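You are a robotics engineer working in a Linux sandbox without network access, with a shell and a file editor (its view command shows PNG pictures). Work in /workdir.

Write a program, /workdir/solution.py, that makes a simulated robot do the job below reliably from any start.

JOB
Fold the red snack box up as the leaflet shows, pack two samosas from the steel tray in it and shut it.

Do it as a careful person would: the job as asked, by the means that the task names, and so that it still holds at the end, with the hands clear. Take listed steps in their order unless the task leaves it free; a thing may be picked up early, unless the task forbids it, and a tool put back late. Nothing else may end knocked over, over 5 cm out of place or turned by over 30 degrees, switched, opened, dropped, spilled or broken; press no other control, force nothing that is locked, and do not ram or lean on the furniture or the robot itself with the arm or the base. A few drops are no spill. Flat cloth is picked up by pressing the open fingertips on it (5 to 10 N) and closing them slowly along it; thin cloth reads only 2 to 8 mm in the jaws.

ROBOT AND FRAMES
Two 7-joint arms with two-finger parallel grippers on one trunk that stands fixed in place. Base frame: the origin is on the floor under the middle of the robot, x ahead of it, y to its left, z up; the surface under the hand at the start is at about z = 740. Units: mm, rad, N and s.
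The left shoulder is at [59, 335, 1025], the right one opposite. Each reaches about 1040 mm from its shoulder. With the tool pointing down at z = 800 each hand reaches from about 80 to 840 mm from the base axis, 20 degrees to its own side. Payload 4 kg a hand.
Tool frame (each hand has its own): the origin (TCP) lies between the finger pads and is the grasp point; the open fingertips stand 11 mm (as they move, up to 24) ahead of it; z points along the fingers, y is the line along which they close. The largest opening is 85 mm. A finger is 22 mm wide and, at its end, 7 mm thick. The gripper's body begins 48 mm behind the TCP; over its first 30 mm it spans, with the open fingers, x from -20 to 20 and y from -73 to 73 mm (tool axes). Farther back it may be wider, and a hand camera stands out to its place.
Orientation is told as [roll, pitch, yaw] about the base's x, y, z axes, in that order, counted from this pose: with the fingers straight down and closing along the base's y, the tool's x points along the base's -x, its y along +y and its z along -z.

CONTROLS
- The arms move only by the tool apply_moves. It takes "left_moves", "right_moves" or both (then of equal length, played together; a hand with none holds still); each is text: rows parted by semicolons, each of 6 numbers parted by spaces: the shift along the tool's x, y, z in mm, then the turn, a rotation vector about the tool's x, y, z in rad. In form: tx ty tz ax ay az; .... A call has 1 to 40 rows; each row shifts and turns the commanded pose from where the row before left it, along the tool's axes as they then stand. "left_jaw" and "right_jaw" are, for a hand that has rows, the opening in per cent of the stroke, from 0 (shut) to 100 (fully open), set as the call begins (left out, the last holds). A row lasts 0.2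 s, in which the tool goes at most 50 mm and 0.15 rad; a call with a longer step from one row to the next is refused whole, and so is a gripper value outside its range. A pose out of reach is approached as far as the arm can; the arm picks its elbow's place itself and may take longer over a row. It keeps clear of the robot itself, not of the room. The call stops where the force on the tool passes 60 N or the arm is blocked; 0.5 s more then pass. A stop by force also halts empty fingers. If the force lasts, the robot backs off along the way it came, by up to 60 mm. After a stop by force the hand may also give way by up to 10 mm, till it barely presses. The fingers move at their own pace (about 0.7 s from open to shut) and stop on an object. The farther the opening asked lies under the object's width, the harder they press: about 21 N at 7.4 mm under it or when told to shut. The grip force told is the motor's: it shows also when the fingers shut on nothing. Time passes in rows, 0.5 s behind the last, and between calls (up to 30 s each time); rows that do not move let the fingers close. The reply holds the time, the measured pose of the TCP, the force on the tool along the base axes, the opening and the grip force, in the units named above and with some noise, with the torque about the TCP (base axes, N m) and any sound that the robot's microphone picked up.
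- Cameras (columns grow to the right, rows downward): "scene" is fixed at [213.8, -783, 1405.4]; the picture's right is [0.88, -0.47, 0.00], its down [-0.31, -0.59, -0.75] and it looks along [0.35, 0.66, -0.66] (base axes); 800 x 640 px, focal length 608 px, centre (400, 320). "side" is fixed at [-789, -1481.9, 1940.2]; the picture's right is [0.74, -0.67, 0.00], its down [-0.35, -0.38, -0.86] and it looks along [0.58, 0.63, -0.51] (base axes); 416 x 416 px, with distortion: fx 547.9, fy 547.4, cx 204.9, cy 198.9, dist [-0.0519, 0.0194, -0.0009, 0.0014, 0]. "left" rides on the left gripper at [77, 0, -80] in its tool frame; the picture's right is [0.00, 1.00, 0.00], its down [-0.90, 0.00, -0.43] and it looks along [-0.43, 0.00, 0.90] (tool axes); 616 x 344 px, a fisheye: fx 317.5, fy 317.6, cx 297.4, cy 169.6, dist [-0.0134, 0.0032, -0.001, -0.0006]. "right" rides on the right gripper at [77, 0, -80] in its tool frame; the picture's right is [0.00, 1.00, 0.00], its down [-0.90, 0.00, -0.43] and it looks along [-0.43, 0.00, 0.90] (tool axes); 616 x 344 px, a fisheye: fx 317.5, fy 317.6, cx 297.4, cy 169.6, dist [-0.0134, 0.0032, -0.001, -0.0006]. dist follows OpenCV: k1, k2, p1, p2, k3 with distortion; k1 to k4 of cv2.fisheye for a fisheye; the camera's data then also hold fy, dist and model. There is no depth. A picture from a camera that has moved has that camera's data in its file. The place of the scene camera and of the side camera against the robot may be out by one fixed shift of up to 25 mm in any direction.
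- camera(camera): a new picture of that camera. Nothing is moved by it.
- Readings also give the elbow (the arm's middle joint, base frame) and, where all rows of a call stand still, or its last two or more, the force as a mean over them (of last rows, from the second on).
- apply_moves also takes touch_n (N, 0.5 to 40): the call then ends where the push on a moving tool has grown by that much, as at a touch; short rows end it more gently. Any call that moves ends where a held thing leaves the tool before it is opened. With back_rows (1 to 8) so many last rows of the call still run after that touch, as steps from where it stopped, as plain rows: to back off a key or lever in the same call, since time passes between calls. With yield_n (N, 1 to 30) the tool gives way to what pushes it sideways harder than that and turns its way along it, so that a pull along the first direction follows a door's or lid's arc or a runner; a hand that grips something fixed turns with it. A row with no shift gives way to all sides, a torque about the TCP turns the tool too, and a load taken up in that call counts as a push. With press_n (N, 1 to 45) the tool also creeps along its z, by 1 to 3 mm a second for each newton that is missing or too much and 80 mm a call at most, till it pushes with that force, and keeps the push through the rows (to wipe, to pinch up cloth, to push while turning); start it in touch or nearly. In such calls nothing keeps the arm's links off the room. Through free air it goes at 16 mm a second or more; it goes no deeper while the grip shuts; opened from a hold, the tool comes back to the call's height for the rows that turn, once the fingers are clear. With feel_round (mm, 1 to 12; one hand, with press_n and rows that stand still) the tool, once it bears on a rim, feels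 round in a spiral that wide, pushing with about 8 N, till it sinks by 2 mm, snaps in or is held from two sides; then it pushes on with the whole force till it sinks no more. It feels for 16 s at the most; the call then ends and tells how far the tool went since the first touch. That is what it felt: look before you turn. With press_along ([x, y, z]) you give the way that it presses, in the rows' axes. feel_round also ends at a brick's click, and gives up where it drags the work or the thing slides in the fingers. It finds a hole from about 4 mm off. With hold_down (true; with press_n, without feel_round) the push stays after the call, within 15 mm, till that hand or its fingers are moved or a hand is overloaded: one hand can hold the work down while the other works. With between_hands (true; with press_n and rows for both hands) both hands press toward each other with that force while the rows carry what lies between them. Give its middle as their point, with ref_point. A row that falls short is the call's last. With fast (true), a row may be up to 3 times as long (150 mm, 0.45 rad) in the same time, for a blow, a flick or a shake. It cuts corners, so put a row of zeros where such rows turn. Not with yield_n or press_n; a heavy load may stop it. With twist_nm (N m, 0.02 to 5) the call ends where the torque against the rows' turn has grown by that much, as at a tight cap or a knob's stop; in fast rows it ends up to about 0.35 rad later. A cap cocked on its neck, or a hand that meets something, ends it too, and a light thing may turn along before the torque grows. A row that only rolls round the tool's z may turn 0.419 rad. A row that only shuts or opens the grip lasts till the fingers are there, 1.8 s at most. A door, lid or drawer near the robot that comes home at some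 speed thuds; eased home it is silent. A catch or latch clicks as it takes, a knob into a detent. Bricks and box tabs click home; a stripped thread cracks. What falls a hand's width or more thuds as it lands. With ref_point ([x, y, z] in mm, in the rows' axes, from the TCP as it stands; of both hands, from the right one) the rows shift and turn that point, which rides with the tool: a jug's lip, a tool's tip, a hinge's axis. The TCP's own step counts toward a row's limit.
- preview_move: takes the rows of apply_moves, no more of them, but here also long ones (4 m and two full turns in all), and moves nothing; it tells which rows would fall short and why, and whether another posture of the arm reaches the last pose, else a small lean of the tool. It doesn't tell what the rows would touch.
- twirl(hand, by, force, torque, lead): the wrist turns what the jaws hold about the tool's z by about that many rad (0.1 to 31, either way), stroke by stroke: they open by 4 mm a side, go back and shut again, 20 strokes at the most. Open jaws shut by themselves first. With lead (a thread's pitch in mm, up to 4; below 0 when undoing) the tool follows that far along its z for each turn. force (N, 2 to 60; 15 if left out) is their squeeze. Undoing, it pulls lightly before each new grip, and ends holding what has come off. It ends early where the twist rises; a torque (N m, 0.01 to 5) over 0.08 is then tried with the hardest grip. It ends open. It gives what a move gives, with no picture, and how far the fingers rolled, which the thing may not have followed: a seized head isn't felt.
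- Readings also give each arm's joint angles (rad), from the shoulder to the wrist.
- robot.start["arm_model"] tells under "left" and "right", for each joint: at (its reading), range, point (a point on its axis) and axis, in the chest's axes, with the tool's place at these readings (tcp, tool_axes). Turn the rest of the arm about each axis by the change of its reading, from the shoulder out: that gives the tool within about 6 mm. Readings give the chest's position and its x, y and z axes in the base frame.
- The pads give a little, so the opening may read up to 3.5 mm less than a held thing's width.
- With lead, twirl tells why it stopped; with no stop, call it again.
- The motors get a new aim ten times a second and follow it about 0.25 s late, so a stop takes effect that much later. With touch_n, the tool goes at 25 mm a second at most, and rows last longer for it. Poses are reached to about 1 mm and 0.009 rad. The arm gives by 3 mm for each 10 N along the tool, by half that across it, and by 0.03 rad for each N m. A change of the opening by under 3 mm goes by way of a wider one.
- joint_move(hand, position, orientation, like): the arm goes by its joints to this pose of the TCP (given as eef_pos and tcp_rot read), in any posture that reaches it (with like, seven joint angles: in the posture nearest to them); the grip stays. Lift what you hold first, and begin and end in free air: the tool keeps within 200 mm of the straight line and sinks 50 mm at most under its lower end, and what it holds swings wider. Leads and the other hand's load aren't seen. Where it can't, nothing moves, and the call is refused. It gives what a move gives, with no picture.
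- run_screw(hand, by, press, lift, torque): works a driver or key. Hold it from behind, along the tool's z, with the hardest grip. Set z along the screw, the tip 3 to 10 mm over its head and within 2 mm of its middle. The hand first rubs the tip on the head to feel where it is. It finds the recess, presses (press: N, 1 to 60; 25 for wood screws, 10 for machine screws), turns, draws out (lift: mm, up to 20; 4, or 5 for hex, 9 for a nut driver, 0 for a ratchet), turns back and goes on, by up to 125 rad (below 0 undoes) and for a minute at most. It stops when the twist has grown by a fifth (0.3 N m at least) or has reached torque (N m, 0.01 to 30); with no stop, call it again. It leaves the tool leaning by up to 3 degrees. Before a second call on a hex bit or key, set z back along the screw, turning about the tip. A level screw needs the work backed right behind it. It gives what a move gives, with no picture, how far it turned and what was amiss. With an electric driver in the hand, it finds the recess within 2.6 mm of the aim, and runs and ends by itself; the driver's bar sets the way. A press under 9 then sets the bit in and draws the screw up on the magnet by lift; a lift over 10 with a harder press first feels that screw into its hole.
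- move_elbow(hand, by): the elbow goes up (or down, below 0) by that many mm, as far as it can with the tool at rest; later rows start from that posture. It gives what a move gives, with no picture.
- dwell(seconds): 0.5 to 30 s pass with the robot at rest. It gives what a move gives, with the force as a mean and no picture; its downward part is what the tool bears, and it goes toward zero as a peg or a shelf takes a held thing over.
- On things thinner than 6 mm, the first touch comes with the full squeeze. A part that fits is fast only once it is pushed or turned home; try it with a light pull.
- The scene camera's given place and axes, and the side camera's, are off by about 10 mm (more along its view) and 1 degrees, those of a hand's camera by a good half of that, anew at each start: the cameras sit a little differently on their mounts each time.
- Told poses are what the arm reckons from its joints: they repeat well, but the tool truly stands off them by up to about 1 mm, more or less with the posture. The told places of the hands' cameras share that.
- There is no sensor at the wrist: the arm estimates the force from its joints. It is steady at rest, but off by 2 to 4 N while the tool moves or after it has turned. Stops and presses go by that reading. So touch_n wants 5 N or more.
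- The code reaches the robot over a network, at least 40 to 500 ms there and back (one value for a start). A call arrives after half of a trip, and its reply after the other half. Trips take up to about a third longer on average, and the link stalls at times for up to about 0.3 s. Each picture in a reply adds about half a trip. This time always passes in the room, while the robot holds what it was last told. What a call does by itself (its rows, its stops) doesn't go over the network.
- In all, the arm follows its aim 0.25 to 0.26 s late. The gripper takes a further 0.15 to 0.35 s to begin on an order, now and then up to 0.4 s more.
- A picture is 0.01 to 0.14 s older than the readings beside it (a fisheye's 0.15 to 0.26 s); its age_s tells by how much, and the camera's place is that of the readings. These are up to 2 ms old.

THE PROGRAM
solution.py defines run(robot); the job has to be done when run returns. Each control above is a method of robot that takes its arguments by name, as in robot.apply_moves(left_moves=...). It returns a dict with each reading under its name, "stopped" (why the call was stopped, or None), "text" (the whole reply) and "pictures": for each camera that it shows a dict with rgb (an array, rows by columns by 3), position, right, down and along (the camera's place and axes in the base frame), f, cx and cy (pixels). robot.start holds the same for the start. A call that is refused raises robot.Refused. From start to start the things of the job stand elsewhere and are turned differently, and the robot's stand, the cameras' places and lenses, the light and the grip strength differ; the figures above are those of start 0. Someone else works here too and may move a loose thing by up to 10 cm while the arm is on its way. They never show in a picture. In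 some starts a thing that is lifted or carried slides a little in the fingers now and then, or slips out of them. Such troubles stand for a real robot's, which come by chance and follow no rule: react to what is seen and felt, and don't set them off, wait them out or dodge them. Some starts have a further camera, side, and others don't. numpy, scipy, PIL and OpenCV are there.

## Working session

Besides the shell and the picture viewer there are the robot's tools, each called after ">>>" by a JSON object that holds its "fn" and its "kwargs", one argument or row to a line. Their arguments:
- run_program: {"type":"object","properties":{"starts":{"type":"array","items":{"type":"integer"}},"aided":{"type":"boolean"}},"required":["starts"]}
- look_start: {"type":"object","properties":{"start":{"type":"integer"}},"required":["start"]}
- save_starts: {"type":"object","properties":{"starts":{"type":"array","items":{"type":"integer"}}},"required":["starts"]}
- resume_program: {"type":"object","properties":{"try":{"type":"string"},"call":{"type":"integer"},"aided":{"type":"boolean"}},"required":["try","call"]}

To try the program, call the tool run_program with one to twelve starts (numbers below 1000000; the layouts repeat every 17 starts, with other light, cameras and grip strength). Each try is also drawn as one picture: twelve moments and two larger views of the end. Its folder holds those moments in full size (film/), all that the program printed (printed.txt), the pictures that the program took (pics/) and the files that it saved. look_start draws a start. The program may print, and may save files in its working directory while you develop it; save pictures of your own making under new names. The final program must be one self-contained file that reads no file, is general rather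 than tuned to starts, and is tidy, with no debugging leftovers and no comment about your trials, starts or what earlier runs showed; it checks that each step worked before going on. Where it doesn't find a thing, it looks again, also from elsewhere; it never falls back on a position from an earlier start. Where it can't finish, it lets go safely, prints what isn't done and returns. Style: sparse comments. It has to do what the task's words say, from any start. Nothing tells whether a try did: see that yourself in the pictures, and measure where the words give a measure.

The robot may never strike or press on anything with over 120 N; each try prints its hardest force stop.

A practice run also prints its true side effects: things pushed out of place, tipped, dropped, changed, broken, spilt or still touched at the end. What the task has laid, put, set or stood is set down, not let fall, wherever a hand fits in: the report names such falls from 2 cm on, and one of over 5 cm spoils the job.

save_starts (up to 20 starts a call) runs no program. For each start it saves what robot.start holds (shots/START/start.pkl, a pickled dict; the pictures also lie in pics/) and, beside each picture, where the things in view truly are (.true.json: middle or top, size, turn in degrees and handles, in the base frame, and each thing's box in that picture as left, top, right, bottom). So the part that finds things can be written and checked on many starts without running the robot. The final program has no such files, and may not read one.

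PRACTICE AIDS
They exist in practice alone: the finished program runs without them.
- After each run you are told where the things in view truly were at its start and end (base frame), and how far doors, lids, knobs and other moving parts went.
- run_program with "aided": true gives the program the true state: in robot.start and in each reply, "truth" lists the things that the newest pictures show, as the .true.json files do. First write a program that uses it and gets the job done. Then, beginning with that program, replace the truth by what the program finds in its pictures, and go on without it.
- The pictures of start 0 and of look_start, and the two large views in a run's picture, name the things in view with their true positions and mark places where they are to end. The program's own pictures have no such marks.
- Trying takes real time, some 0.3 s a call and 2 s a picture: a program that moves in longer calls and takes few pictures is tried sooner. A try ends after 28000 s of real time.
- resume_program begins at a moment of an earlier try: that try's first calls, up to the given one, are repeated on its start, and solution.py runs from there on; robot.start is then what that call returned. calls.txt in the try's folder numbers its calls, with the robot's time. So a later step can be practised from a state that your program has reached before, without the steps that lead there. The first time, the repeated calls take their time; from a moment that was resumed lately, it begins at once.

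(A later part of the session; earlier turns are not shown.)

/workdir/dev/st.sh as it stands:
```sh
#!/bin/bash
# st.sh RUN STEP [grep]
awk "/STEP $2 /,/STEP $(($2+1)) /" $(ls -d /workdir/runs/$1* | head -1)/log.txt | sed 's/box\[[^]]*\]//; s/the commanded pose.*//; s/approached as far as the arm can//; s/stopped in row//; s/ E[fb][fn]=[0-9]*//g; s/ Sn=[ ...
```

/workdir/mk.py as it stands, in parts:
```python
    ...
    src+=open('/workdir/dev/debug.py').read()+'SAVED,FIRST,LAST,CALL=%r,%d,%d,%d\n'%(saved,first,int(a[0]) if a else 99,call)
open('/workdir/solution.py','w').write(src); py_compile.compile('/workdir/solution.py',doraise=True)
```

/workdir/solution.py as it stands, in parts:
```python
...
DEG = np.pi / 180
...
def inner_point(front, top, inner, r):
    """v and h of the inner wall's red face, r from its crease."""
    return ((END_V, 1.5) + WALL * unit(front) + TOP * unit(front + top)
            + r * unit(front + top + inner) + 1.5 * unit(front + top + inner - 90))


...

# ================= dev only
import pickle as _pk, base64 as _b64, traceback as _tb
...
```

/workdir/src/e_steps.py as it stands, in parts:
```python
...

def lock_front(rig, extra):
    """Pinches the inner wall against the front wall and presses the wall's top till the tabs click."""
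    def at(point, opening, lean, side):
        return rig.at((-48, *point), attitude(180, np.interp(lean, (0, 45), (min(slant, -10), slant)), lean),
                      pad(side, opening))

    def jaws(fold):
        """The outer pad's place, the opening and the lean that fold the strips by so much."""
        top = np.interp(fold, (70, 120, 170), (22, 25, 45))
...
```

```bash
cd /workdir && for r in 103 121 139 175 194 232 268 286; do echo == $r; dev/st.sh 066_start$r 7 130 | grep -E 'shut:|:88[469]|:890' | sed 's/lock_front//; s/ \+/ /g; s/\. /,/g; s/\.\]/]/g'; done; for r in runs/066_*; do echo $r $(awk '/STEP 8 /,/STEP 9 /' $r/log.txt | grep -E 'fold_back:93[0125]' | sed 's/box\[[^]]*\]//' | while read l; do echo "$l" | grep -oE ' (B|Lid)=-?[0-9]+|F\[[^]]*\]' | tr -d '\n' | sed 's/\. \+/,/g; s/\[ */[/'; echo -n ' |'; done | cut -d'|' -f1,3,4| sed 's/F\[[^]]*\]//; s/|F\[[^]]*\]\([^|]*\)$/|\1/') $(awk '/STEP 4 /{exit} /LOOK/{l=$0} END{print l}' $r/log.txt | grep -oE 'Eb[fn]=[0-9()]*' | tr '\n' ' '); done
```

```text
== 103
195 shut:857 l[-46,89,20] F[-1,5,7] o9 T=58 I=122 
198 :884 r[72,84,54] F[-5,-1,27] o0 T=60 I=119 
199 :886 l[-47,87,20] F[-2,-0,1] o14 F=89 T=71 I=102 
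200 :886 l[-46,88,20] F[-0,2,2] o9 F=90 I=109 
201 :886 l[-46,87,20] F[-0,1,0] o13 T=82 I=98 heard: click, click 
202 :889 r[73,84,51] F[-6,-3,34] o0 B=-1 T=90 I=90 tilt1 
203 :890 r[73,85,50] F[-5,-2,32] o0 T=94 I=86 tilt1 
== 121
196 shut:857 l[-48,89,21] F[-1,4,11] o9 Sf=88 F=91 I=121 T=58 
199 :884 r[72,84,53] F[-3,-2,23] o0 I=119 T=61 
200 :886 l[-48,89,20] F[-1,2,-0] o14 F=89 I=101 T=72 
201 :886 l[-48,89,20] F[-3,3,2] o9 F=90 I=110 T=71 
202 :886 l[-47,89,20] F[-0,2,0] o13 I=98 T=81 heard: click, click 
203 :889 r[73,85,51] F[-6,-3,28] o0 I=95 T=84 tilt1 
204 :890 r[74,85,50] F[-4,-3,28] o0 I=90 T=91 tilt1 
== 139
208 shut:857 l[-48,88,23] F[-1,7,12] o9 I=122 T=57 F=91 Sf=88 
211 :884 r[72,84,55] F[-1,-3,28] o0 I=119 T=60 tilt1 
212 :886 l[-48,84,23] F[ 0,1,-2] o14 I=98 T=74 F=89 tilt1 
213 :886 l[-47,85,23] F[-2,3,-1] o9 I=110 T=70 F=90 tilt1 
214 :886 l[-47,84,23] F[ 1,0,-1] o13 I=97 T=82 heard: click, click 
215 :889 r[74,84,53] F[-1,-4,30] o0 I=94 T=86 tilt1 
216 :890 r[74,85,52] F[-1,-4,30] o0 I=89 T=92 tilt1 
== 175
195 shut:857 l[-48,84,27] F[-0,-3,13] o18 I=116 T=44 Sf=86 
209 shut:857 l[-47,88,19] F[ 1,-4,5] o9 I=122 T=57 
212 :884 r[71,85,55] F[-6,-0,32] o0 I=119 T=61 
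213 :886 l[-47,89,17] F[ 1,-2,2] o13 I=107 T=70 F=90 
214 :886 l[-48,89,18] F[ 2,-2,1] o9 I=109 T=71 
215 :886 l[-48,89,17] F[ 1,-2,1] o13 I=95 T=85 heard: click, click 
216 :889 r[72,84,51] F[-6,-3,39] o0 I=89 B=-1 T=91 tilt1 
217 :890 r[72,85,51] F[-6,-2,40] o0 I=86 T=95 tilt1 
== 194
197 shut:857 l[-48,88,21] F[-2,4,12] o9 Sf=88 F=91 T=58 I=121 
200 :884 r[72,84,54] F[-3,-2,25] o0 T=61 I=118 
201 :886 l[-48,87,21] F[-2,-0,1] o14 F=89 T=72 I=101 
202 :886 l[-47,88,21] F[-2,2,1] o10 F=90 T=71 I=109 
203 :886 l[-47,87,21] F[-0,0,1] o13 T=82 I=97 heard: click, click 
204 :889 r[73,84,52] F[-4,-3,30] o0 B=-1 T=86 I=93 tilt1 
205 :890 r[73,85,51] F[-3,-2,30] o0 T=92 I=89 tilt1 
== 232
196 shut:857 l[-48,88,25] F[-2,6,14] o9 Sf=88 F=91 T=56 I=123 
199 :884 r[71,84,55] F[-1,-0,27] o0 T=61 I=119 tilt1 
200 :886 l[-47,85,24] F[-0,-1,0] o14 F=89 T=72 I=100 tilt1 
201 :886 l[-47,85,25] F[-1,2,2] o9 F=90 T=70 I=110 
202 :886 l[-47,84,25] F[1,1,0] o13 T=82 I=97 heard: click, click 
203 :889 r[72,84,52] F[-3,-2,33] o0 T=91 I=90 tilt1 
204 :890 r[73,84,52] F[-2,-2,32] o0 T=95 I=86 tilt1 
== 268
210 shut:857 l[-48,88,19] F[-1,-2,10] o9 Sf=88 F=91 T=58 I=122 
213 :884 r[73,84,54] F[-5,-7,27] o0 T=61 I=118 
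214 :886 l[-48,88,18] F[-1,-3,1] o14 F=89 T=72 I=102 
215 :886 l[-48,89,18] F[-1,-1,2] o9 F=90 T=71 I=109 
216 :886 l[-47,88,19] F[-2,-1,1] o13 T=82 I=97 heard: click, click 
217 :889 r[73,85,52] F[-6,-4,32] o0 B=-2 T=87 I=93 tilt1 
218 :890 r[74,85,51] F[-5,-4,33] o0 T=93 I=88 tilt1 
== 286
182 shut:857 l[-47,85,23] F[-1,-2,8] o17 Sf=87 I=118 T=46 
185 :884 r[72,83,53] F[-6,-3,26] o0 I=119 T=61 
186 :886 l[-47,88,20] F[ 0,-1,-1] o14 I=101 F=89 T=72 tilt1 
187 :886 l[-47,89,20] F[0,2,1] o10 I=109 F=90 T=70 
188 :886 l[-47,89,20] F[-1,-1,-1] o13 
189 :886 l[-47,89,20] F[-1,1,-2] o9 T=71 
190 :886 l[-47,89,20] F[-0,-0,-2] o13 I=98 T=81 tilt1 heard: click, click 
191 :889 r[73,85,51] F[-7,-2,32] o0 B=-2 I=96 T=83 tilt1 
192 :890 r[73,85,51] F[-5,-2,31] o0 I=90 T=90 tilt1 
runs/066_start103 B=44 Lid=56 |F[-1,-5,-0.] B=90 Lid=28 | B=44 Lid=27 Ebf=93(91) Ebn=94
runs/066_start121 B=41 Lid=59 |F[-1,-2,-4.] B=90 Lid=29 | B=44 Ebf=92 Ebn=95
runs/066_start139 B=32 Lid=70 |F[5,-5,-0.] B=90 Lid=36 | B=45 Lid=36 Ebf=89 Ebn=91
runs/066_start157 B=37 Lid=64 |F[1,-2,-4.] B=90 Lid=32 | B=44 Lid=31 Ebf=90 Ebn=90
runs/066_start175 B=29 Lid=74 |F[-2,-8,-0.] B=90 Lid=38 | B=45 Ebf=92(90) Ebn=93
runs/066_start194 B=30 Lid=72 |F[-0,-6,-1.] B=90 Lid=35 | B=45 Lid=34 Ebf=92 Ebn=97
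runs/066_start214 B=33 Lid=68 |F[0,-3,-1.] B=90 Lid=35 | B=44 Ebf=90 Ebn=96
runs/066_start232 B=26 Lid=76 |F[1,-7,-3.] B=91 Lid=40 | B=46 Ebf=92 Ebn=95
runs/066_start250 B=52 Lid=43 |F[0,-4,0.] B=76 Lid=19 | B=33 Lid=18 Ebf=91 Ebn=94
runs/066_start268 B=80 Lid=12 |F[-2,-10,-1.] B=91 Lid=2 | B=39 Lid=1 Ebf=92 Ebn=98
runs/066_start286 B=37 Lid=64 |F[-2,-7,2.] B=90 Lid=32 | B=45 Ebf=92 Ebn=97
runs/066_start305 B=39 Lid=57 |F[-0,-9,11.] B=75 Lid=28 | B=33 Lid=25 Ebf=91 Ebn=95
```

```bash
cd /workdir && for r in 250 305 103; do awk '/STEP 8 /,/RETRY|STEP 9 /' runs/066_start$r/log.txt | grep -E 'hold|:93[0-5]' | cut -c1-150; echo; done; python3 - <<'E'
import numpy as np
src=open('solution.py').read(); exec(src[:src.index('# ================= dev only')])
for fold in range(70,171,10):
    top = np.interp(fold, (70, 120, 170), (22, 25, 45))
    outer = np.array((93.5, np.interp(fold, (70, 110, 170), (31, 28, 18))))
    v, h = inner_point(89, top, fold - top, 36) - outer
    print(fold, round(np.hypot(v, h),1), round(np.arctan2(h, -v) / DEG))
E
```

```text
  #314 hold:658 l[ -1. -12.  65.] F[ 1. -1. -1.] o0 B=3 box[ 1.  12.8 -0.1] 
  #315 hold:659 l[  0. -12.  16.] F[-0.  2.  1.] o0  box[ 1.  13.  -0.1] 
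  #316 hold:660 l[  1. -12.   4.] F[-1.  0. -0.] o0  box[ 1.2 13.6 -0.1] 
  #317 hold:667 l[  1. -12.   3.] F[-5.  6. 35.] o0  box[ 1.2 13.  -0.1] 
  #318 fold_back:930 r[   1. -106.  186.] F[-1. -1.  1.] o0 B=52 Lid=43 Tk=1 box[ 1.4 12.8  0. ] 
  #319 fold_back:931 r[   1. -189.    7.] F[-2. -0.  3.] o0 B=28 Lid=23 box[ 1.4 12.8  0. ] 
  #320 fold_back:932 r[  2. -99.  35.] F[ 0. -4.  0.] o0 B=76 Lid=19 box[ 1.8 12.8  0. ] 
  #321 fold_back:934 r[  2. -99.  35.] F[ 2. -5.  2.] o0  box[ 1.8 12.6  0.2] 
  #322 fold_back:935 r[   1. -269.   43.] F[-0.  1.  1.] o0 B=33 Lid=18 box[ 1.8 12.6  0.2] 

  #314 hold:658 l[ -0. -11.  66.] F[-0. -1.  0.] o0 B=3 box[ 1.7 15.1 -0.3] 
  #315 hold:659 l[ -1. -13.  15.] F[ 1.  0. -1.] o0  box[ 1.7 15.7 -0.3] 
  #316 hold:660 l[ -0. -12.   5.] F[-0. -1.  1.] o0  box[ 1.7 15.7 -0.3] 
  #317 hold:667 l[  0. -13.   3.] F[-4.  6. 36.] o0  box[ 1.7 15.5 -0.5] 
  #318 fold_back:930 r[   2. -106.  188.] F[ 1. -3.  1.] o0 B=39 Lid=57 Tk=1 box[ 1.9 15.5 -0.5] 
  #319 fold_back:931 r[   2. -189.    9.] F[ 1. -3. -1.] o0 B=22 Lid=31 box[ 1.9 15.5 -0.5] 
  #320 fold_back:932 r[  3. -98.  42.] F[-0. -9. 11.] o0 B=75 Lid=28 box[ 2.1 15.3  0. ] 
  #321 fold_back:934 r[  3. -98.  42.] F[-0. -8. 10.] o0  box[ 2.3 15.5  0. ] 
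  #322 fold_back:935 r[   1. -269.   45.] F[ 2. -2. -2.] o0 B=33 Lid=25 box[ 2.3 15.5  0. ] 

  #228 hold:658 l[  0. -12.  64.] F[-1.  2.  1.] o0 B=4 box[0.8 2.4 0.3] tilt1 
  #229 hold:659 l[  0. -12.  15.] F[-0. -1.  0.] o0  box[0.8 2.6 0.5] tilt1 
  #230 hold:660 l[  0. -12.   4.] F[0. 0. 1.] o0 B=5 Lid=4 box[0.8 2.8 0.5] 
  #231 hold:667 l[  1. -12.   3.] F[-3.  5. 36.] o0  box[1.2 2.4 0.3] 
  #232 fold_back:930 r[   0. -107.  188.] F[-1. -1. -0.] o0 B=44 Lid=56 Tk=1 box[1.2 2.4 0.3] 
  #233 fold_back:931 r[   1. -189.    9.] F[ 1.  1. -0.] o0 B=23 Lid=33 box[1.4 2.4 0.5] 
  #234 fold_back:932 r[  1. -99.  38.] F[-1. -5. -0.] o0 B=90 Ebf=91 Lid=28 box[1.6 2.4 0.5] 
  #235 fold_back:934 r[  2. -99.  38.] F[ 0. -4. -1.] o0  box[1.6 2.6 0.6] 
  #236 fold_back:935 r[  -0. -269.   45.] F[0. 0. 1.] o0 B=44 Lid=27 box[1.6 2.6 0.6] 

70 54.3 48
80 52.0 42
90 49.3 37
100 46.1 31
110 42.5 26
120 38.7 22
130 34.7 17
140 30.2 14
150 25.3 10
160 19.9 9
170 14.3 9
```

```bash
cd /workdir && for r in 250 305 103; do awk '/STEP 8 /,/RETRY|STEP 9 /' runs/066_start$r/log.txt | grep -E ':9(19|2[0-4])' | cut -c1-150; echo; done; for r in runs/066_*; do echo $r $(grep -E 'fold_back:930' $r/log.txt | head -1 | grep -oE 'box\[[^]]*\]') $(grep -E 'fold_back:92[1-3]' $r/log.txt | head -3 | grep -oE 'box\[[^]]*\]'); done
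```

```text
  #308 fold_back:919 l[-0. 88. 22.] F[-1.  0. -2.] o10 I=87 box[ 0.8 -0.6  0.2] 
  #309 fold_back:920 l[-0. 92. 22.] F[ 0. -2. -0.] o10 B=-2 Lid=-1 box[ 1.   1.2 -0.1] tilt8 
  #310 fold_back:921 r[   1. -343.   12.] F[-1. -2.  1.] o0  box[ 1.   0.8 -0.1] tilt8 
  #311 fold_back:922 l[ 0. 87. 22.] F[1. 2. 1.] o10 Lid=5 box[ 1.  -1.  -0.1] 
  #312 fold_back:923 l[ 0. 87. 23.] F[ 1.  1. -1.] o34 Lid=3 T=92 box[ 0.9 11.  -0.1] 
  #313 fold_back:924 l[-1. 89. 94.] F[ 2. -1. -3.] o34  box[ 0.9 11.8 -0.1] 

  #308 fold_back:919 l[ 0. 88. 22.] F[-1.  1. -0.] o10 I=88 box[0.8 0.3 0. ] 
  #309 fold_back:920 l[ 0. 92. 22.] F[ 1. -0. -1.] o10 B=-2 Lid=-1 box[ 0.2  1.7 -0.3] tilt8 
  #310 fold_back:921 r[   1. -342.   12.] F[ 1. -4. -0.] o0  box[ 0.5  1.5 -0.2] tilt8 
  #311 fold_back:922 l[ 1. 89. 23.] F[-1. -1. -1.] o10 Lid=5 box[ 0.5  0.8 -0.2] 
  #312 fold_back:923 l[ 1. 88. 24.] F[-1. -1. -2.] o34 Lid=3 T=90 box[ 0.5 12.8 -0.1] 
  #313 fold_back:924 l[-0. 88. 94.] F[-1. -1. -2.] o34  box[ 1.7 14.  -0.3] 

  #222 fold_back:919 l[ 0. 88. 21.] F[-1.  1. -1.] o10 I=88 box[ 0.1 -0.4 -0.1] 
  #223 fold_back:920 l[-1. 91. 22.] F[-1.  1.  1.] o10 B=-2 Lid=-1 box[0.1 0.8 0. ] tilt8 
  #224 fold_back:921 r[   0. -343.   12.] F[1. 1. 1.] o0  box[0.4 0.8 0.2] tilt8 
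  #225 fold_back:922 l[-0. 89. 21.] F[-1.  2.  2.] o10 Lid=5 box[0.9 0.1 0.3] 
  #226 fold_back:923 l[-0. 89. 23.] F[-2.  1.  0.] o34 Lid=4 T=91 box[0.7 1.3 0.2] tilt1 
  #227 fold_back:924 l[ 1. 88. 93.] F[ 0.  2. -1.] o34  box[0.7 1.3 0.2] tilt1 

runs/066_start103 box[1.2 2.4 0.3] box[0.4 0.8 0.2] box[0.9 0.1 0.3] box[0.7 1.3 0.2]
runs/066_start121 box[ 0.4 3.4 -0. ] box[0.3 0.6 0.2] box[ 0.7 -0.2 0.1] box[0.5 1.1 0. ]
runs/066_start139 box[1.8 2.4 0.1] box[ 0.3 0.7 -0. ] box[ 1.1 -0.3 0.1] box[ 1. 1.2 -0.1]
runs/066_start157 box[0.6 3. 0.1] box[ 0.3 0.4 -0.3] box[ 0.5 -1.1 -0. ] box[ 0.4 0.9 -0. ]
runs/066_start175 box[2.7 1.5 0. ] box[ 1. 1.3 -0.1] box[1.7 0.1 0.1] box[1.9 1.3 0.1]
runs/066_start194 box[-0.1 2.6 -0.2] box[-0.5 0.6 0.1] box[-0.1 -0.3 -0.2] box[-0.1 0.9 -0. ]
runs/066_start214 box[1.8 2.8 0.2] box[1.5 1.6 0.1] box[1.3 0. 0.3] box[1.2 1. 0.1]
runs/066_start232 box[1.2 2.8 0.2] box[ 0.3 1.2 -0.2] box[ 0.9 -0. 0.1] box[0.9 1. 0.1]
runs/066_start250 box[ 1.4 12.8 0. ] box[ 1. 0.8 -0.1] box[ 1. -1. -0.1] box[ 0.9 11. -0.1]
runs/066_start268 box[ 0.5 1.9 -0.1] box[0.3 0.8 0.2] box[ 0.3 -0.5 -0.2] box[ 0.1 0.5 -0.2]
runs/066_start286 box[0.4 2.4 0.2] box[-0.2 0.9 0.1] box[ 0.5 -0.9 0.3] box[0.4 0.6 0.4]
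runs/066_start305 box[ 1.9 15.5 -0.5] box[ 0.5 1.5 -0.2] box[ 0.5 0.8 -0.2] box[ 0.5 12.8 -0.1]
```

```bash
cd /workdir && for r in runs/066_*; do echo $r $(grep SAMOSAS $r/log.txt | sed 's/.*true//' | grep -oE '\[ *[0-9.]+ *, *-?[0-9. ]+, *7[0-9. ]+\]' | sed 's/\.[0-9]*//g; s/ //g' | awk '!s[$0]++' | tr '\n' ' ') $(grep -c 'pick_samosa:1245' $r/log.txt) $(awk '/STEP 14/,/STEP 15/' $r/log.txt | grep -c 'left the tool'); done; grep -h -oE 'heard: [a-z, ]*' runs/066_*/log.txt | sort | uniq -c
```

```text
runs/066_start103 [379,221,753] [478,223,753] [478,-140,752] [478,-141,752] [399,-146,752] 2 0
runs/066_start121 [403,261,753] [502,265,753] [467,-80,752] [395,-87,752] 2 0
runs/066_start139 [533,295,753] [470,218,753] [542,-128,752] [462,-125,752] 2 0
runs/066_start157 [456,279,753] [532,346,753] [500,-53,752] [426,-36,752] 2 0
runs/066_start175 [329,82,753] [388,162,753] [499,-289,752] [416,-270,752] 2 0
runs/066_start194 [403,352,753] [438,259,753] [474,-76,752] [397,-75,752] 2 0
runs/066_start214 [441,194,753] [522,252,753] [502,-133,752] [426,-116,752] 2 0
runs/066_start232 [332,180,753] [428,154,753] [475,-160,752] [400,-176,752] 2 0
runs/066_start250 [401,127,753] [319,183,753] [460,-200,752] [385,-213,752] 2 0
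runs/066_start268 [452,266,753] [428,363,753] [456,-43,752] [382,-44,752] 2 0
runs/066_start286 [453,278,753] [488,372,753] [458,-39,752] [382,-59,752] 2 0
runs/066_start305 [421,165,753] [391,260,753] [466,-91,752] [391,-91,752] 2 0
     12 heard: click, click 
```

```bash
cd /workdir && wc -l src/*.py && cat src/a_head.py src/b_model.py
```

```text
   54 src/a_head.py
  128 src/b_model.py
  253 src/c_vision.py
  306 src/d_rig.py
  317 src/e_steps.py
  322 src/f_job.py
 1380 total
"""Fold the snack box as its leaflet shows, pack two samosas and shut the lid.

Box frame: origin in the middle of the base, u across the box (away from the robot),
v towards the front wall, h up from the table. Lengths in mm, angles in degrees.
"""
from collections import namedtuple
from contextlib import suppress
from functools import partial

import cv2
import numpy as np
from scipy.spatial.transform import Rotation

LEFT, RIGHT = 'left', 'right'
HANDS = (LEFT, RIGHT)
TABLE = 740.0
DEG = np.pi / 180
DOWN = np.diag([-1.0, 1.0, -1.0])


class Failed(Exception):
    """A step could not be done."""


def rot(axis, angle):
    x, y, z = axis
    k = np.array([[0, -z, y], [z, 0, -x], [-y, x, 0]])
    return np.eye(3) + np.sin(angle * DEG) * k + (1 - np.cos(angle * DEG)) * k @ k


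def rx(angle):
    return rot((1, 0, 0), angle)


def ry(angle):
    return rot((0, 1, 0), angle)


def rz(angle):
    return rot((0, 0, 1), angle)


def unit(angle):
    return np.array([np.cos(angle * DEG), np.sin(angle * DEG)])


def normed(v):
    return v / (np.linalg.norm(v, axis=-1, keepdims=True) + 1e-12)


def dot(a, b):
    return (a * b).sum(-1)


# ---------------------------------------------------------------- the box

CARD = 3.0
WALL = 49.0
SIDE_U, EAR_V, END_V, WING_U, LID = 96.5, 88.3, 91.6, 92.1, 172.6
TOP = 6.8


def strip(v0, w0, v1, w1):
    return [(-w0, v0), (w0, v0), (w1, v1), (-w1, v1)]


def blank():
    """Panels as name: (parent, a point of the crease, its axis, outline in the flat blank)."""
    front, back = END_V + WALL, -END_V - WALL
    panels = {
        'base': (None, (0, 0), (0, 0), strip(-END_V, SIDE_U, END_V, SIDE_U)),
        'front': ('base', (0, END_V), (1, 0), strip(END_V, 96.5, front, 96.5)),
        'top': ('front', (0, front), (1, 0), strip(front, 92.3, front + TOP, 92.3)),
        'inner': ('top', (0, front + TOP), (1, 0), strip(front + TOP, 92.3, 195.6, 92.3)),
        'back': ('base', (0, -END_V), (-1, 0), strip(-END_V, 96.5, back, 96.5)),
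        'lid': ('back', (0, back), (-1, 0), strip(back, WING_U, back - LID, WING_U)),
        'flap': ('lid', (0, back - LID), (-1, 0), strip(back - LID, 86.6, -353.8, 76.6)),
    }
    side = [(SIDE_U, -EAR_V), (145.5, -EAR_V), (145.5, EAR_V), (SIDE_U, EAR_V)]
    wing = [(WING_U + d, back - s) for s, d in
            ((5, 0), (8, 9), (15, 20), (26, 29), (49, 41), (149, 41), (166, 0))]
    for s in (1, -1):
        panels['side', s] = ('base', (s * SIDE_U, 0), (0, -s), np.multiply(side, (s, 1)))
        panels['wing', s] = ('lid', (s * WING_U, 0), (0, -s), np.multiply(wing, (s, 1)))
        for e, end in ((1, 149), (-1, 143.7)):
            ear = [(99.5, EAR_V), (143.7, EAR_V), (143.7, end - 19), (133, end), (99.5, end)]
            panels['ear', s, e] = (('side', s), (0, e * EAR_V), (e, 0), np.multiply(ear, (s, e)))
    return panels


class Panel:
    def __init__(self, parent, point, axis, outline):
        self.parent = parent
        self.point, self.axis = np.r_[point, 0.0], np.r_[axis, 0.0]
        corners = np.array(outline, float)
        edges = np.roll(corners, -1, 0) - corners
        out = normed(edges[:, ::-1] * (1, -1))
        self.out = out * np.sign(dot(corners - corners.mean(0), out))[:, None]
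        self.reach = dot(corners, self.out)
        marks = []
        for corner, edge, out in zip(corners, edges, self.out):
            n = max(1, int(np.linalg.norm(edge) / 6))
            marks += [np.r_[corner + edge * (k + 0.5) / n, normed(edge), out] for k in range(n)]
        self.marks = np.array(marks)


PANELS = {name: Panel(*spec) for name, spec in blank().items()}
NAMES = list(PANELS)
STATE = ['x', 'y', 'turn'] + NAMES[1:]
CARRIES = np.eye(len(NAMES), dtype=bool)
for child, name in enumerate(NAMES[1:], 1):
    CARRIES[:, child] |= CARRIES[:, NAMES.index(PANELS[name].parent)]
WOOD, GREY, RED = 0, 1, 2


class Box:
    """Place of the base and the angle of every crease."""

    def __init__(self, values):
        self.values = np.array(values, float)
        self.origin = np.r_[self.values[:2], TABLE]
        self.axes = rz(self.values[2])
        frames = {'base': (self.axes, self.origin + (0, 0, CARD / 2))}
        for name in NAMES[1:]:
            panel = PANELS[name]
            R, t = frames[panel.parent]
            Q = R @ rot(panel.axis, self[name])
            frames[name] = Q, t + (R - Q) @ panel.point
        self.frames = frames

    def __getitem__(self, key):
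        return self.values[STATE.index(key)]

    def changed(self, changes):
        values = self.values.copy()
        for key, value in changes.items():
            values[STATE.index(key)] = value
        return Box(values)

    def world(self, point):
        return self.origin + np.asarray(point, float) @ self.axes.T

    def local(self, point):
        return (np.asarray(point, float) - self.origin) @ self.axes

    def cast(self, eye, points):
        """Colour and panel that the rays from eye through points meet first."""
        depth = np.full(len(points), np.inf)
        colour, owner = np.full(len(points), WOOD), np.full(len(points), -1)
        for k, (name, panel) in enumerate(PANELS.items()):
            R, t = self.frames[name]
            o, d = (eye - t) @ R, (points - eye) @ R
            face = np.sign(o[2]) * CARD / 2
            for w, tone in ((face, GREY if face > 0 else RED), (-face, WOOD)):
                s = (w - o[2]) / (d[:, 2] + 1e-9)
                hit = ((o[:2] + s[:, None] * d[:, :2]) @ panel.out.T < panel.reach + 0.01).all(1)
                hit &= (s > 0) & (s < depth)
                depth[hit], colour[hit], owner[hit] = s[hit], tone, k
        return colour, owner

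    def outline(self, eye, pixel):
        """Points on the borders of grey or red faces that show against another colour."""
        parts = []
        for k, (name, panel) in enumerate(PANELS.items()):
            R, t = self.frames[name]
            face = np.sign((eye - t) @ R[:, 2]) * CARD / 2
            m = panel.marks
            parts.append(np.c_[m[:, :2] @ R[:, :2].T + t + face * R[:, 2], m[:, 2:4] @ R[:, :2].T,
                               m[:, 4:] @ R[:, :2].T, np.tile((k, GREY if face > 0 else RED), (len(m), 1))])
        m = np.vstack(parts)
        points, owner, colour = m[:, :3], m[:, 9].astype(int), m[:, 10].astype(int)
        across = normed(np.cross(points - eye, m[:, 3:6]))
        step = np.maximum(np.linalg.norm(points - eye, axis=1) * pixel, 0.8)
        across *= (np.sign(dot(across, m[:, 6:9])) * step)[:, None]
        keep = np.arange(len(points))
        for k in (-1, 4.5, 1.5, -3.5):
            seen, first = self.cast(eye, points[keep] + k * across[keep])
            same = seen == colour[keep]
            keep = keep[same & (first == owner[keep]) if k == -1 else same == (k < 0)]
        return points[keep], across[keep], owner[keep], colour[keep]
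```

```bash
cd /workdir && cat src/d_rig.py
```

```text
# ---------------------------------------------------------------- moving

CLOSED = (0, 0, 24.2)
OPEN = 85.0
NEAREST, FARTHEST, WRIST_BEND = 268, 700, 108
YAW_GAP = {LEFT: -30, RIGHT: 20}
PARK = {LEFT: (380, 380, 1050), RIGHT: (380, -480, 1050)}


class Blocked(Exception):
    """A move ended early."""


class OutOfReach(Blocked):
    """The arm fell short of a row."""


class Unseen(Blocked):
    """The pictures do not show the box."""


class Moved(Exception):
    """The box is no longer where it was."""


class Slipped(Exception):
    """A move ended because something left the fingers."""


def attitude(yaw, slant=0, lean=0):
    """Hand turned by yaw, its wrist tipped by slant towards +u and by lean towards +v."""
    return rx(-lean) @ ry(slant) @ rz(yaw)


def parked(hand):
    return np.array(PARK[hand], float), rz(180) @ DOWN


def pad(side, opening):
    """The end of one finger's pad, in the tool frame."""
    return 0, side * opening / 2, tip_length(opening)


def room(hand, pose):
    """How far the wrist stays inside the arm's reach, and short of the end of its bend."""
    distance = np.linalg.norm(pose[0] - WRIST * pose[1][:, 2] - SHOULDER[hand])
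    return min(FARTHEST - distance, distance - NEAREST, 3 * (WRIST_BEND - abs(posture(hand, pose)[5])))


def posture(hand, pose, swivel=15):
    """Joint angles for a pose, with the elbow up and the wrist unflipped."""
    s = -1 if hand == LEFT else 1
    w = pose[0] - WRIST * pose[1][:, 2] - SHOULDER[hand]
    n, w = np.clip(np.linalg.norm(w), UPPER_ARM - FOREARM + 1, UPPER_ARM + FOREARM - 1), normed(w)
    lift = np.arccos((UPPER_ARM ** 2 + n * n - FOREARM ** 2) / (2 * UPPER_ARM * n))
    bend = np.arccos((n * n - UPPER_ARM ** 2 - FOREARM ** 2) / (2 * UPPER_ARM * FOREARM)) / DEG
    y = rot(w, swivel * s) @ normed(np.cross((0, 0, 1), w))
    z = np.cos(lift) * w + np.sin(lift) * np.cross(w, y)
    upper = np.c_[np.cross(y, z), y, z]
    shoulder, wrist = (Rotation.from_matrix(m).as_euler('ZYZ', degrees=True)
                       for m in (upper, (upper @ ry(bend)).T @ pose[1] @ rz(180)))
    if abs(wrist[0]) > 90:
        wrist = wrist * (1, -1, 1) + (180, 0, 180)
    return (np.r_[shoulder, bend, wrist] * (s, 1, -s, 1, -s, 1, -s) + 180) % 360 - 180


def tilt_and_yaw(hand, R):
    """The yaw is counted so that turning never crosses the gap of the last joint."""
    axis = np.cross((0, 0, 1), -R[:, 2])
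    tilt = normed(axis) * np.arctan2(np.linalg.norm(axis), -R[2, 2])
    rest = Rotation.from_rotvec(-tilt).as_matrix() @ R @ DOWN
    return np.r_[tilt / DEG, (np.arctan2(rest[1, 0], rest[0, 0]) / DEG - YAW_GAP[hand]) % 360 + YAW_GAP[hand]]


def between(hand, a, b, step, turn):
    """Poses from a to b in rows of at most step mm and turn degrees."""
    q0, q1 = tilt_and_yaw(hand, a[1]), tilt_and_yaw(hand, b[1])
    if abs(q1[3] - q0[3]) > 320:
        q1[3] -= 360 * np.sign(q1[3] - q0[3])
    angle = np.linalg.norm(q1[:3] - q0[:3]) + abs(q1[3] - q0[3])
    n = max(1, int(np.ceil(max(np.linalg.norm(b[0] - a[0]) / step, angle / turn))))
    return [(p, Rotation.from_rotvec(q[:3] * DEG).as_matrix() @ rz(q[3]) @ DOWN)
            for p, q in zip(np.linspace(a[0], b[0], n + 1), np.linspace(q0, q1, n + 1))][1:]


def as_rows(poses):
    return '; '.join('%.3f %.3f %.3f %.5f %.5f %.5f' % (
        *(b[0] - a[0]) @ a[1], *Rotation.from_matrix(a[1].T @ b[1]).as_rotvec()) for a, b in zip(poses, poses[1:]))


class Rig:
    """The two hands, their cameras and what is known of the box."""

    def __init__(self, robot):
        self.robot, self.reading = robot, robot.start
        self.aim = {hand: self.measured(hand) for hand in HANDS}
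        self.mounts = {camera: np.zeros(6) for camera in HANDS + ('scene',)}
        self.box = self.fit = self.holder = self.held = self.mover = None
        self.clicks = self.packed = self.tries = 0
        self.locked = {}

    def measured(self, hand):
        return tool_pose(self.reading, hand)

    def opening(self, hand):
        return self.reading[hand + '_opening']

    def force(self, hand):
        return np.array(self.reading[hand + '_contact_force']) @ self.box.axes

    def tip(self, hand, tip=CLOSED):
        p, R = self.measured(hand)
        return self.box.local(p + R @ tip)

    def at(self, point, turn, tip=CLOSED):
        """The pose that puts the tool's point tip at a point of the box frame."""
        R = self.box.axes @ turn @ DOWN
        return self.box.world(point) - R @ tip, R

    def shifted(self, hand, shift):
        return self.aim[hand][0] + self.box.axes @ shift, self.aim[hand][1]

    def easiest(self, hand, options, poses):
        """The first option whose poses are well within reach, else the one nearest to that."""
        rooms = [min(0, *(room(hand, pose) for pose in poses(option))) for option in options]
        return options[int(np.argmax(rooms))]

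    def note(self, reply):
        self.reading = reply
        self.clicks += reply['text'].count('click')

    def sync(self, hand):
        self.aim[hand] = self.measured(hand)

    def wait(self, seconds):
        self.note(self.robot.dwell(seconds=seconds))

    def play(self, paths, **options):
        """Runs the rows of one or both hands; True if a touch ended them."""
        for k in range(0, len(next(iter(paths.values()))), 40):
            chunk = {hand: path[k:k + 40] for hand, path in paths.items()}
            rows = {hand + '_moves': as_rows([self.aim[hand]] + path) for hand, path in chunk.items()}
            self.note(self.robot.apply_moves(**rows, **options))
            text, stopped = self.reading['text'], self.reading['stopped']
            short = 'out of reach' in text
            for hand, path in chunk.items():
                self.aim[hand] = self.measured(hand) if stopped or short or 'press_n' in options else path[-1]
            if 'left the tool' in text:
                raise Slipped()
            if short:
                raise OutOfReach('a place is out of reach')
            if stopped and not {'touch_n', 'press_n'} & set(options):
                raise Blocked(stopped)
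            if stopped:
                return True
        return False

    def move(self, hand, *poses, step=40, turn=8, jaw=None, **options):
        if jaw is not None:
            options[hand + '_jaw'] = float(np.clip(100 * jaw / OPEN, 0, 100))
        self.mover, path = hand, [self.aim[hand]]
        for pose in poses:
            path += between(hand, path[-1], pose, step, turn)
        try:
            return self.play({hand: path[1:]}, **options)
        except Slipped:
            nearest = np.argmin([np.linalg.norm(p - self.aim[hand][0]) for p, _ in path])
            return self.move(hand, *path[min(nearest + 1, len(path) - 1):], step=step, turn=turn, **options)

    def shift(self, hand, shift, **options):
        return self.move(hand, self.shifted(hand, shift), **options)

    def jaw(self, hand, opening, rows=4, **options):
        self.move(hand, *[self.aim[hand]] * rows, jaw=opening, **options)

    def travel(self, hand, *poses, **options):
        """A move through free air; afterwards the aim is where the hand really is."""
        try:
            self.move(hand, *poses, poses[-1], poses[-1], **options)
        except OutOfReach:
            self.move(hand, *poses[-1:] * 3, **options)
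        self.sync(hand)

    def straighten(self, hand, pose=None):
        """Takes the arm by its joints into its plain posture, if it has strayed from that."""
        target = pose or self.aim[hand]
        plain = posture(hand, target)
        if pose or np.abs(np.array(self.reading[hand + '_joint angles']) / DEG - plain).max() > 50:
            angles = Rotation.from_matrix(target[1] @ DOWN).as_euler('xyz')
            self.note(self.robot.joint_move(hand=hand, position=target[0].tolist(), orientation=angles.tolist(),
                                            like=(plain * DEG).tolist()))
            self.sync(hand)

    def viewpoint(self, hand, point, height, yaw=180, lean=0):
        def pose(option):
            return self.at((*point, 0), attitude(yaw, option[0], lean + option[1]), (0, 0, height))
        return pose(self.easiest(hand, [(0, 0), (-10, 0), (-10, 8), (-20, 10), (-25, 20)], lambda o: [pose(o)]))

    def lookout(self, hand, endwise=False):
        """A pose at the hand's own end of the box, with the camera looking across the box or along it."""
        u, v, yaw = {LEFT: ((50, 160, 180), (-40, 130, 250)), RIGHT: ((50, -170, 180), (-40, -190, 100))}[hand][endwise]
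        return self.viewpoint(hand, (u, v), 340 if hand == RIGHT and self.box['back'] > 15 else 220, yaw)

    def home(self, hand):
        if hand == self.holder:
            self.let_go()
        pose = self.lookout(hand)
        top, now = (self.box.local(p[0])[2] for p in (pose, self.aim[hand]))
        try:
            self.travel(hand, self.shifted(hand, (0, 0, np.clip(top - now, 0, top - 110))), pose)
            self.straighten(hand)
        except OutOfReach:
            self.straighten(hand, pose)

    def hold(self, hand, point, lean, force, preload=(0, 0)):
        """Presses the base on the table with shut fingers, pushing sideways by preload newtons."""
        if self.holder == hand and self.held == (point, lean, force, preload):
            return
        if self.holder:
            self.let_go() if self.holder == hand else self.home(self.holder)
        slant = self.easiest(hand, (0, -10, 10, -20, -30), lambda s: [self.at((*point, 0), attitude(180, s, lean))])
        turn = attitude(180, slant, lean)
        self.travel(hand, self.at((*point, 100), turn), self.at((*point, 65), turn), jaw=0)
        if (self.move(hand, self.at((*point, 16), turn), step=5, touch_n=12)
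                or not self.shift(hand, (0, 0, -22), step=3, touch_n=5) or self.tip(hand)[2] > 14):
            raise Blocked('no base under the hand')
        self.holder, self.held = hand, (point, lean, force, preload)
        inward = normed((SHOULDER[hand] - self.aim[hand][0]) * (1, 1, 0)) @ self.box.axes
        down = self.aim[hand][1].T @ (0, 0, -1)
        for share in (1, 0.8, 0.6):
            self.strain = share * (inward * force / 6 + np.r_[preload, 0] / 1.3)
            if not self.move(hand, *[self.aim[hand]] * 4, *[self.shifted(hand, self.strain)] * 5,
                             press_n=share * force, hold_down=True, press_along=down.tolist()):
                break

    def let_go(self):
        hand, self.holder = self.holder, None
        self.travel(hand, *[self.shifted(hand, (0, 0, up) - self.strain) for up in (0, 10, 20, 30, 90)])

    def view(self, camera):
        picture = self.robot.camera(camera=camera)['pictures'][camera]
        return View(camera, picture, self.reading).mount(self.mounts[camera])

    def look(self, expected=None, others=(), views=()):
        """Measures the box anew and returns how far it has moved.

        Expected angles are for creases just bent; others are what else may have come of that.
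        """
        expected = expected or {}
        self.wait(0.5)
        views = [*views, *map(self.view, HANDS)]
        guess = self.box.changed({**expected, **self.locked})
        spread = [10, 10, 4] + [0.05 if k in self.locked else 12 if k in expected else 4 if abs(guess[k]) > 3 else 1
                                for k in STATE[3:]]

        def match(box):
            return sum(view.match(box) for view in views)

        def worth(fit):
            surprise = max(abs(fit.box[k] - angle) for k, angle in expected.items())
            return match(fit.box) + 2 * fit.score() - min(surprise, 25)

        fit = Fit(views, guess, spread, self.mounts)
        if others:
            place = dict(zip(STATE[:3], fit.box.values))
            rivals = [self.box] + [guess.changed(other) for other in others]
            rivals = [max(box, box.changed(place), key=match) for box in rivals]
            fit = max([fit] + [Fit(views, box, spread, self.mounts) for box in sorted(rivals, key=match)[-3:]], key=worth)
        if fit.support()[0] < 0.6:
            places = search_box(views, fit.box, np.array((132, 132)), guess['turn'] + np.arange(-30, 31, 5))
            fit = max([fit] + [Fit(views, box, spread, self.mounts) for box in places], key=Fit.score)
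        self.fit = fit
        if fit.support()[0] < 0.45:
            raise Unseen('the box is not to be seen')
        moved = np.linalg.norm(fit.box.origin - self.box.origin)
        self.box = fit.box
        return moved

    def look_twice(self, expected, others):
        """Like look, but each free hand looks from two places."""
        self.wait(0.5)
        free = [hand for hand in HANDS if hand != self.holder]
        views = [self.view(hand) for hand in free]
        for hand in free:
            self.travel(hand, self.lookout(hand, endwise=True))
        self.look(expected, others, views)

    def inspect(self, expected, others):
        """Looks at the box; if it is not there, all cameras search the table for it."""
        try:
            self.look_twice(expected, others)
        except Unseen:
            for hand in HANDS:
                self.home(hand)
                self.travel(hand, parked(hand))
            self.wait(0.5)
            self.box = search_box([self.view(camera) for camera in self.mounts], self.box.changed(self.locked),
                                  np.array((252, 300)), range(-72, 73, 6))[0]
            for hand in HANDS:
                self.home(hand)
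            self.look_twice(expected, others)

    def confirm(self):
        """Looks again just before the work, which is begun anew if the box lies elsewhere."""
        if self.look() > 12:
            raise Moved()
```

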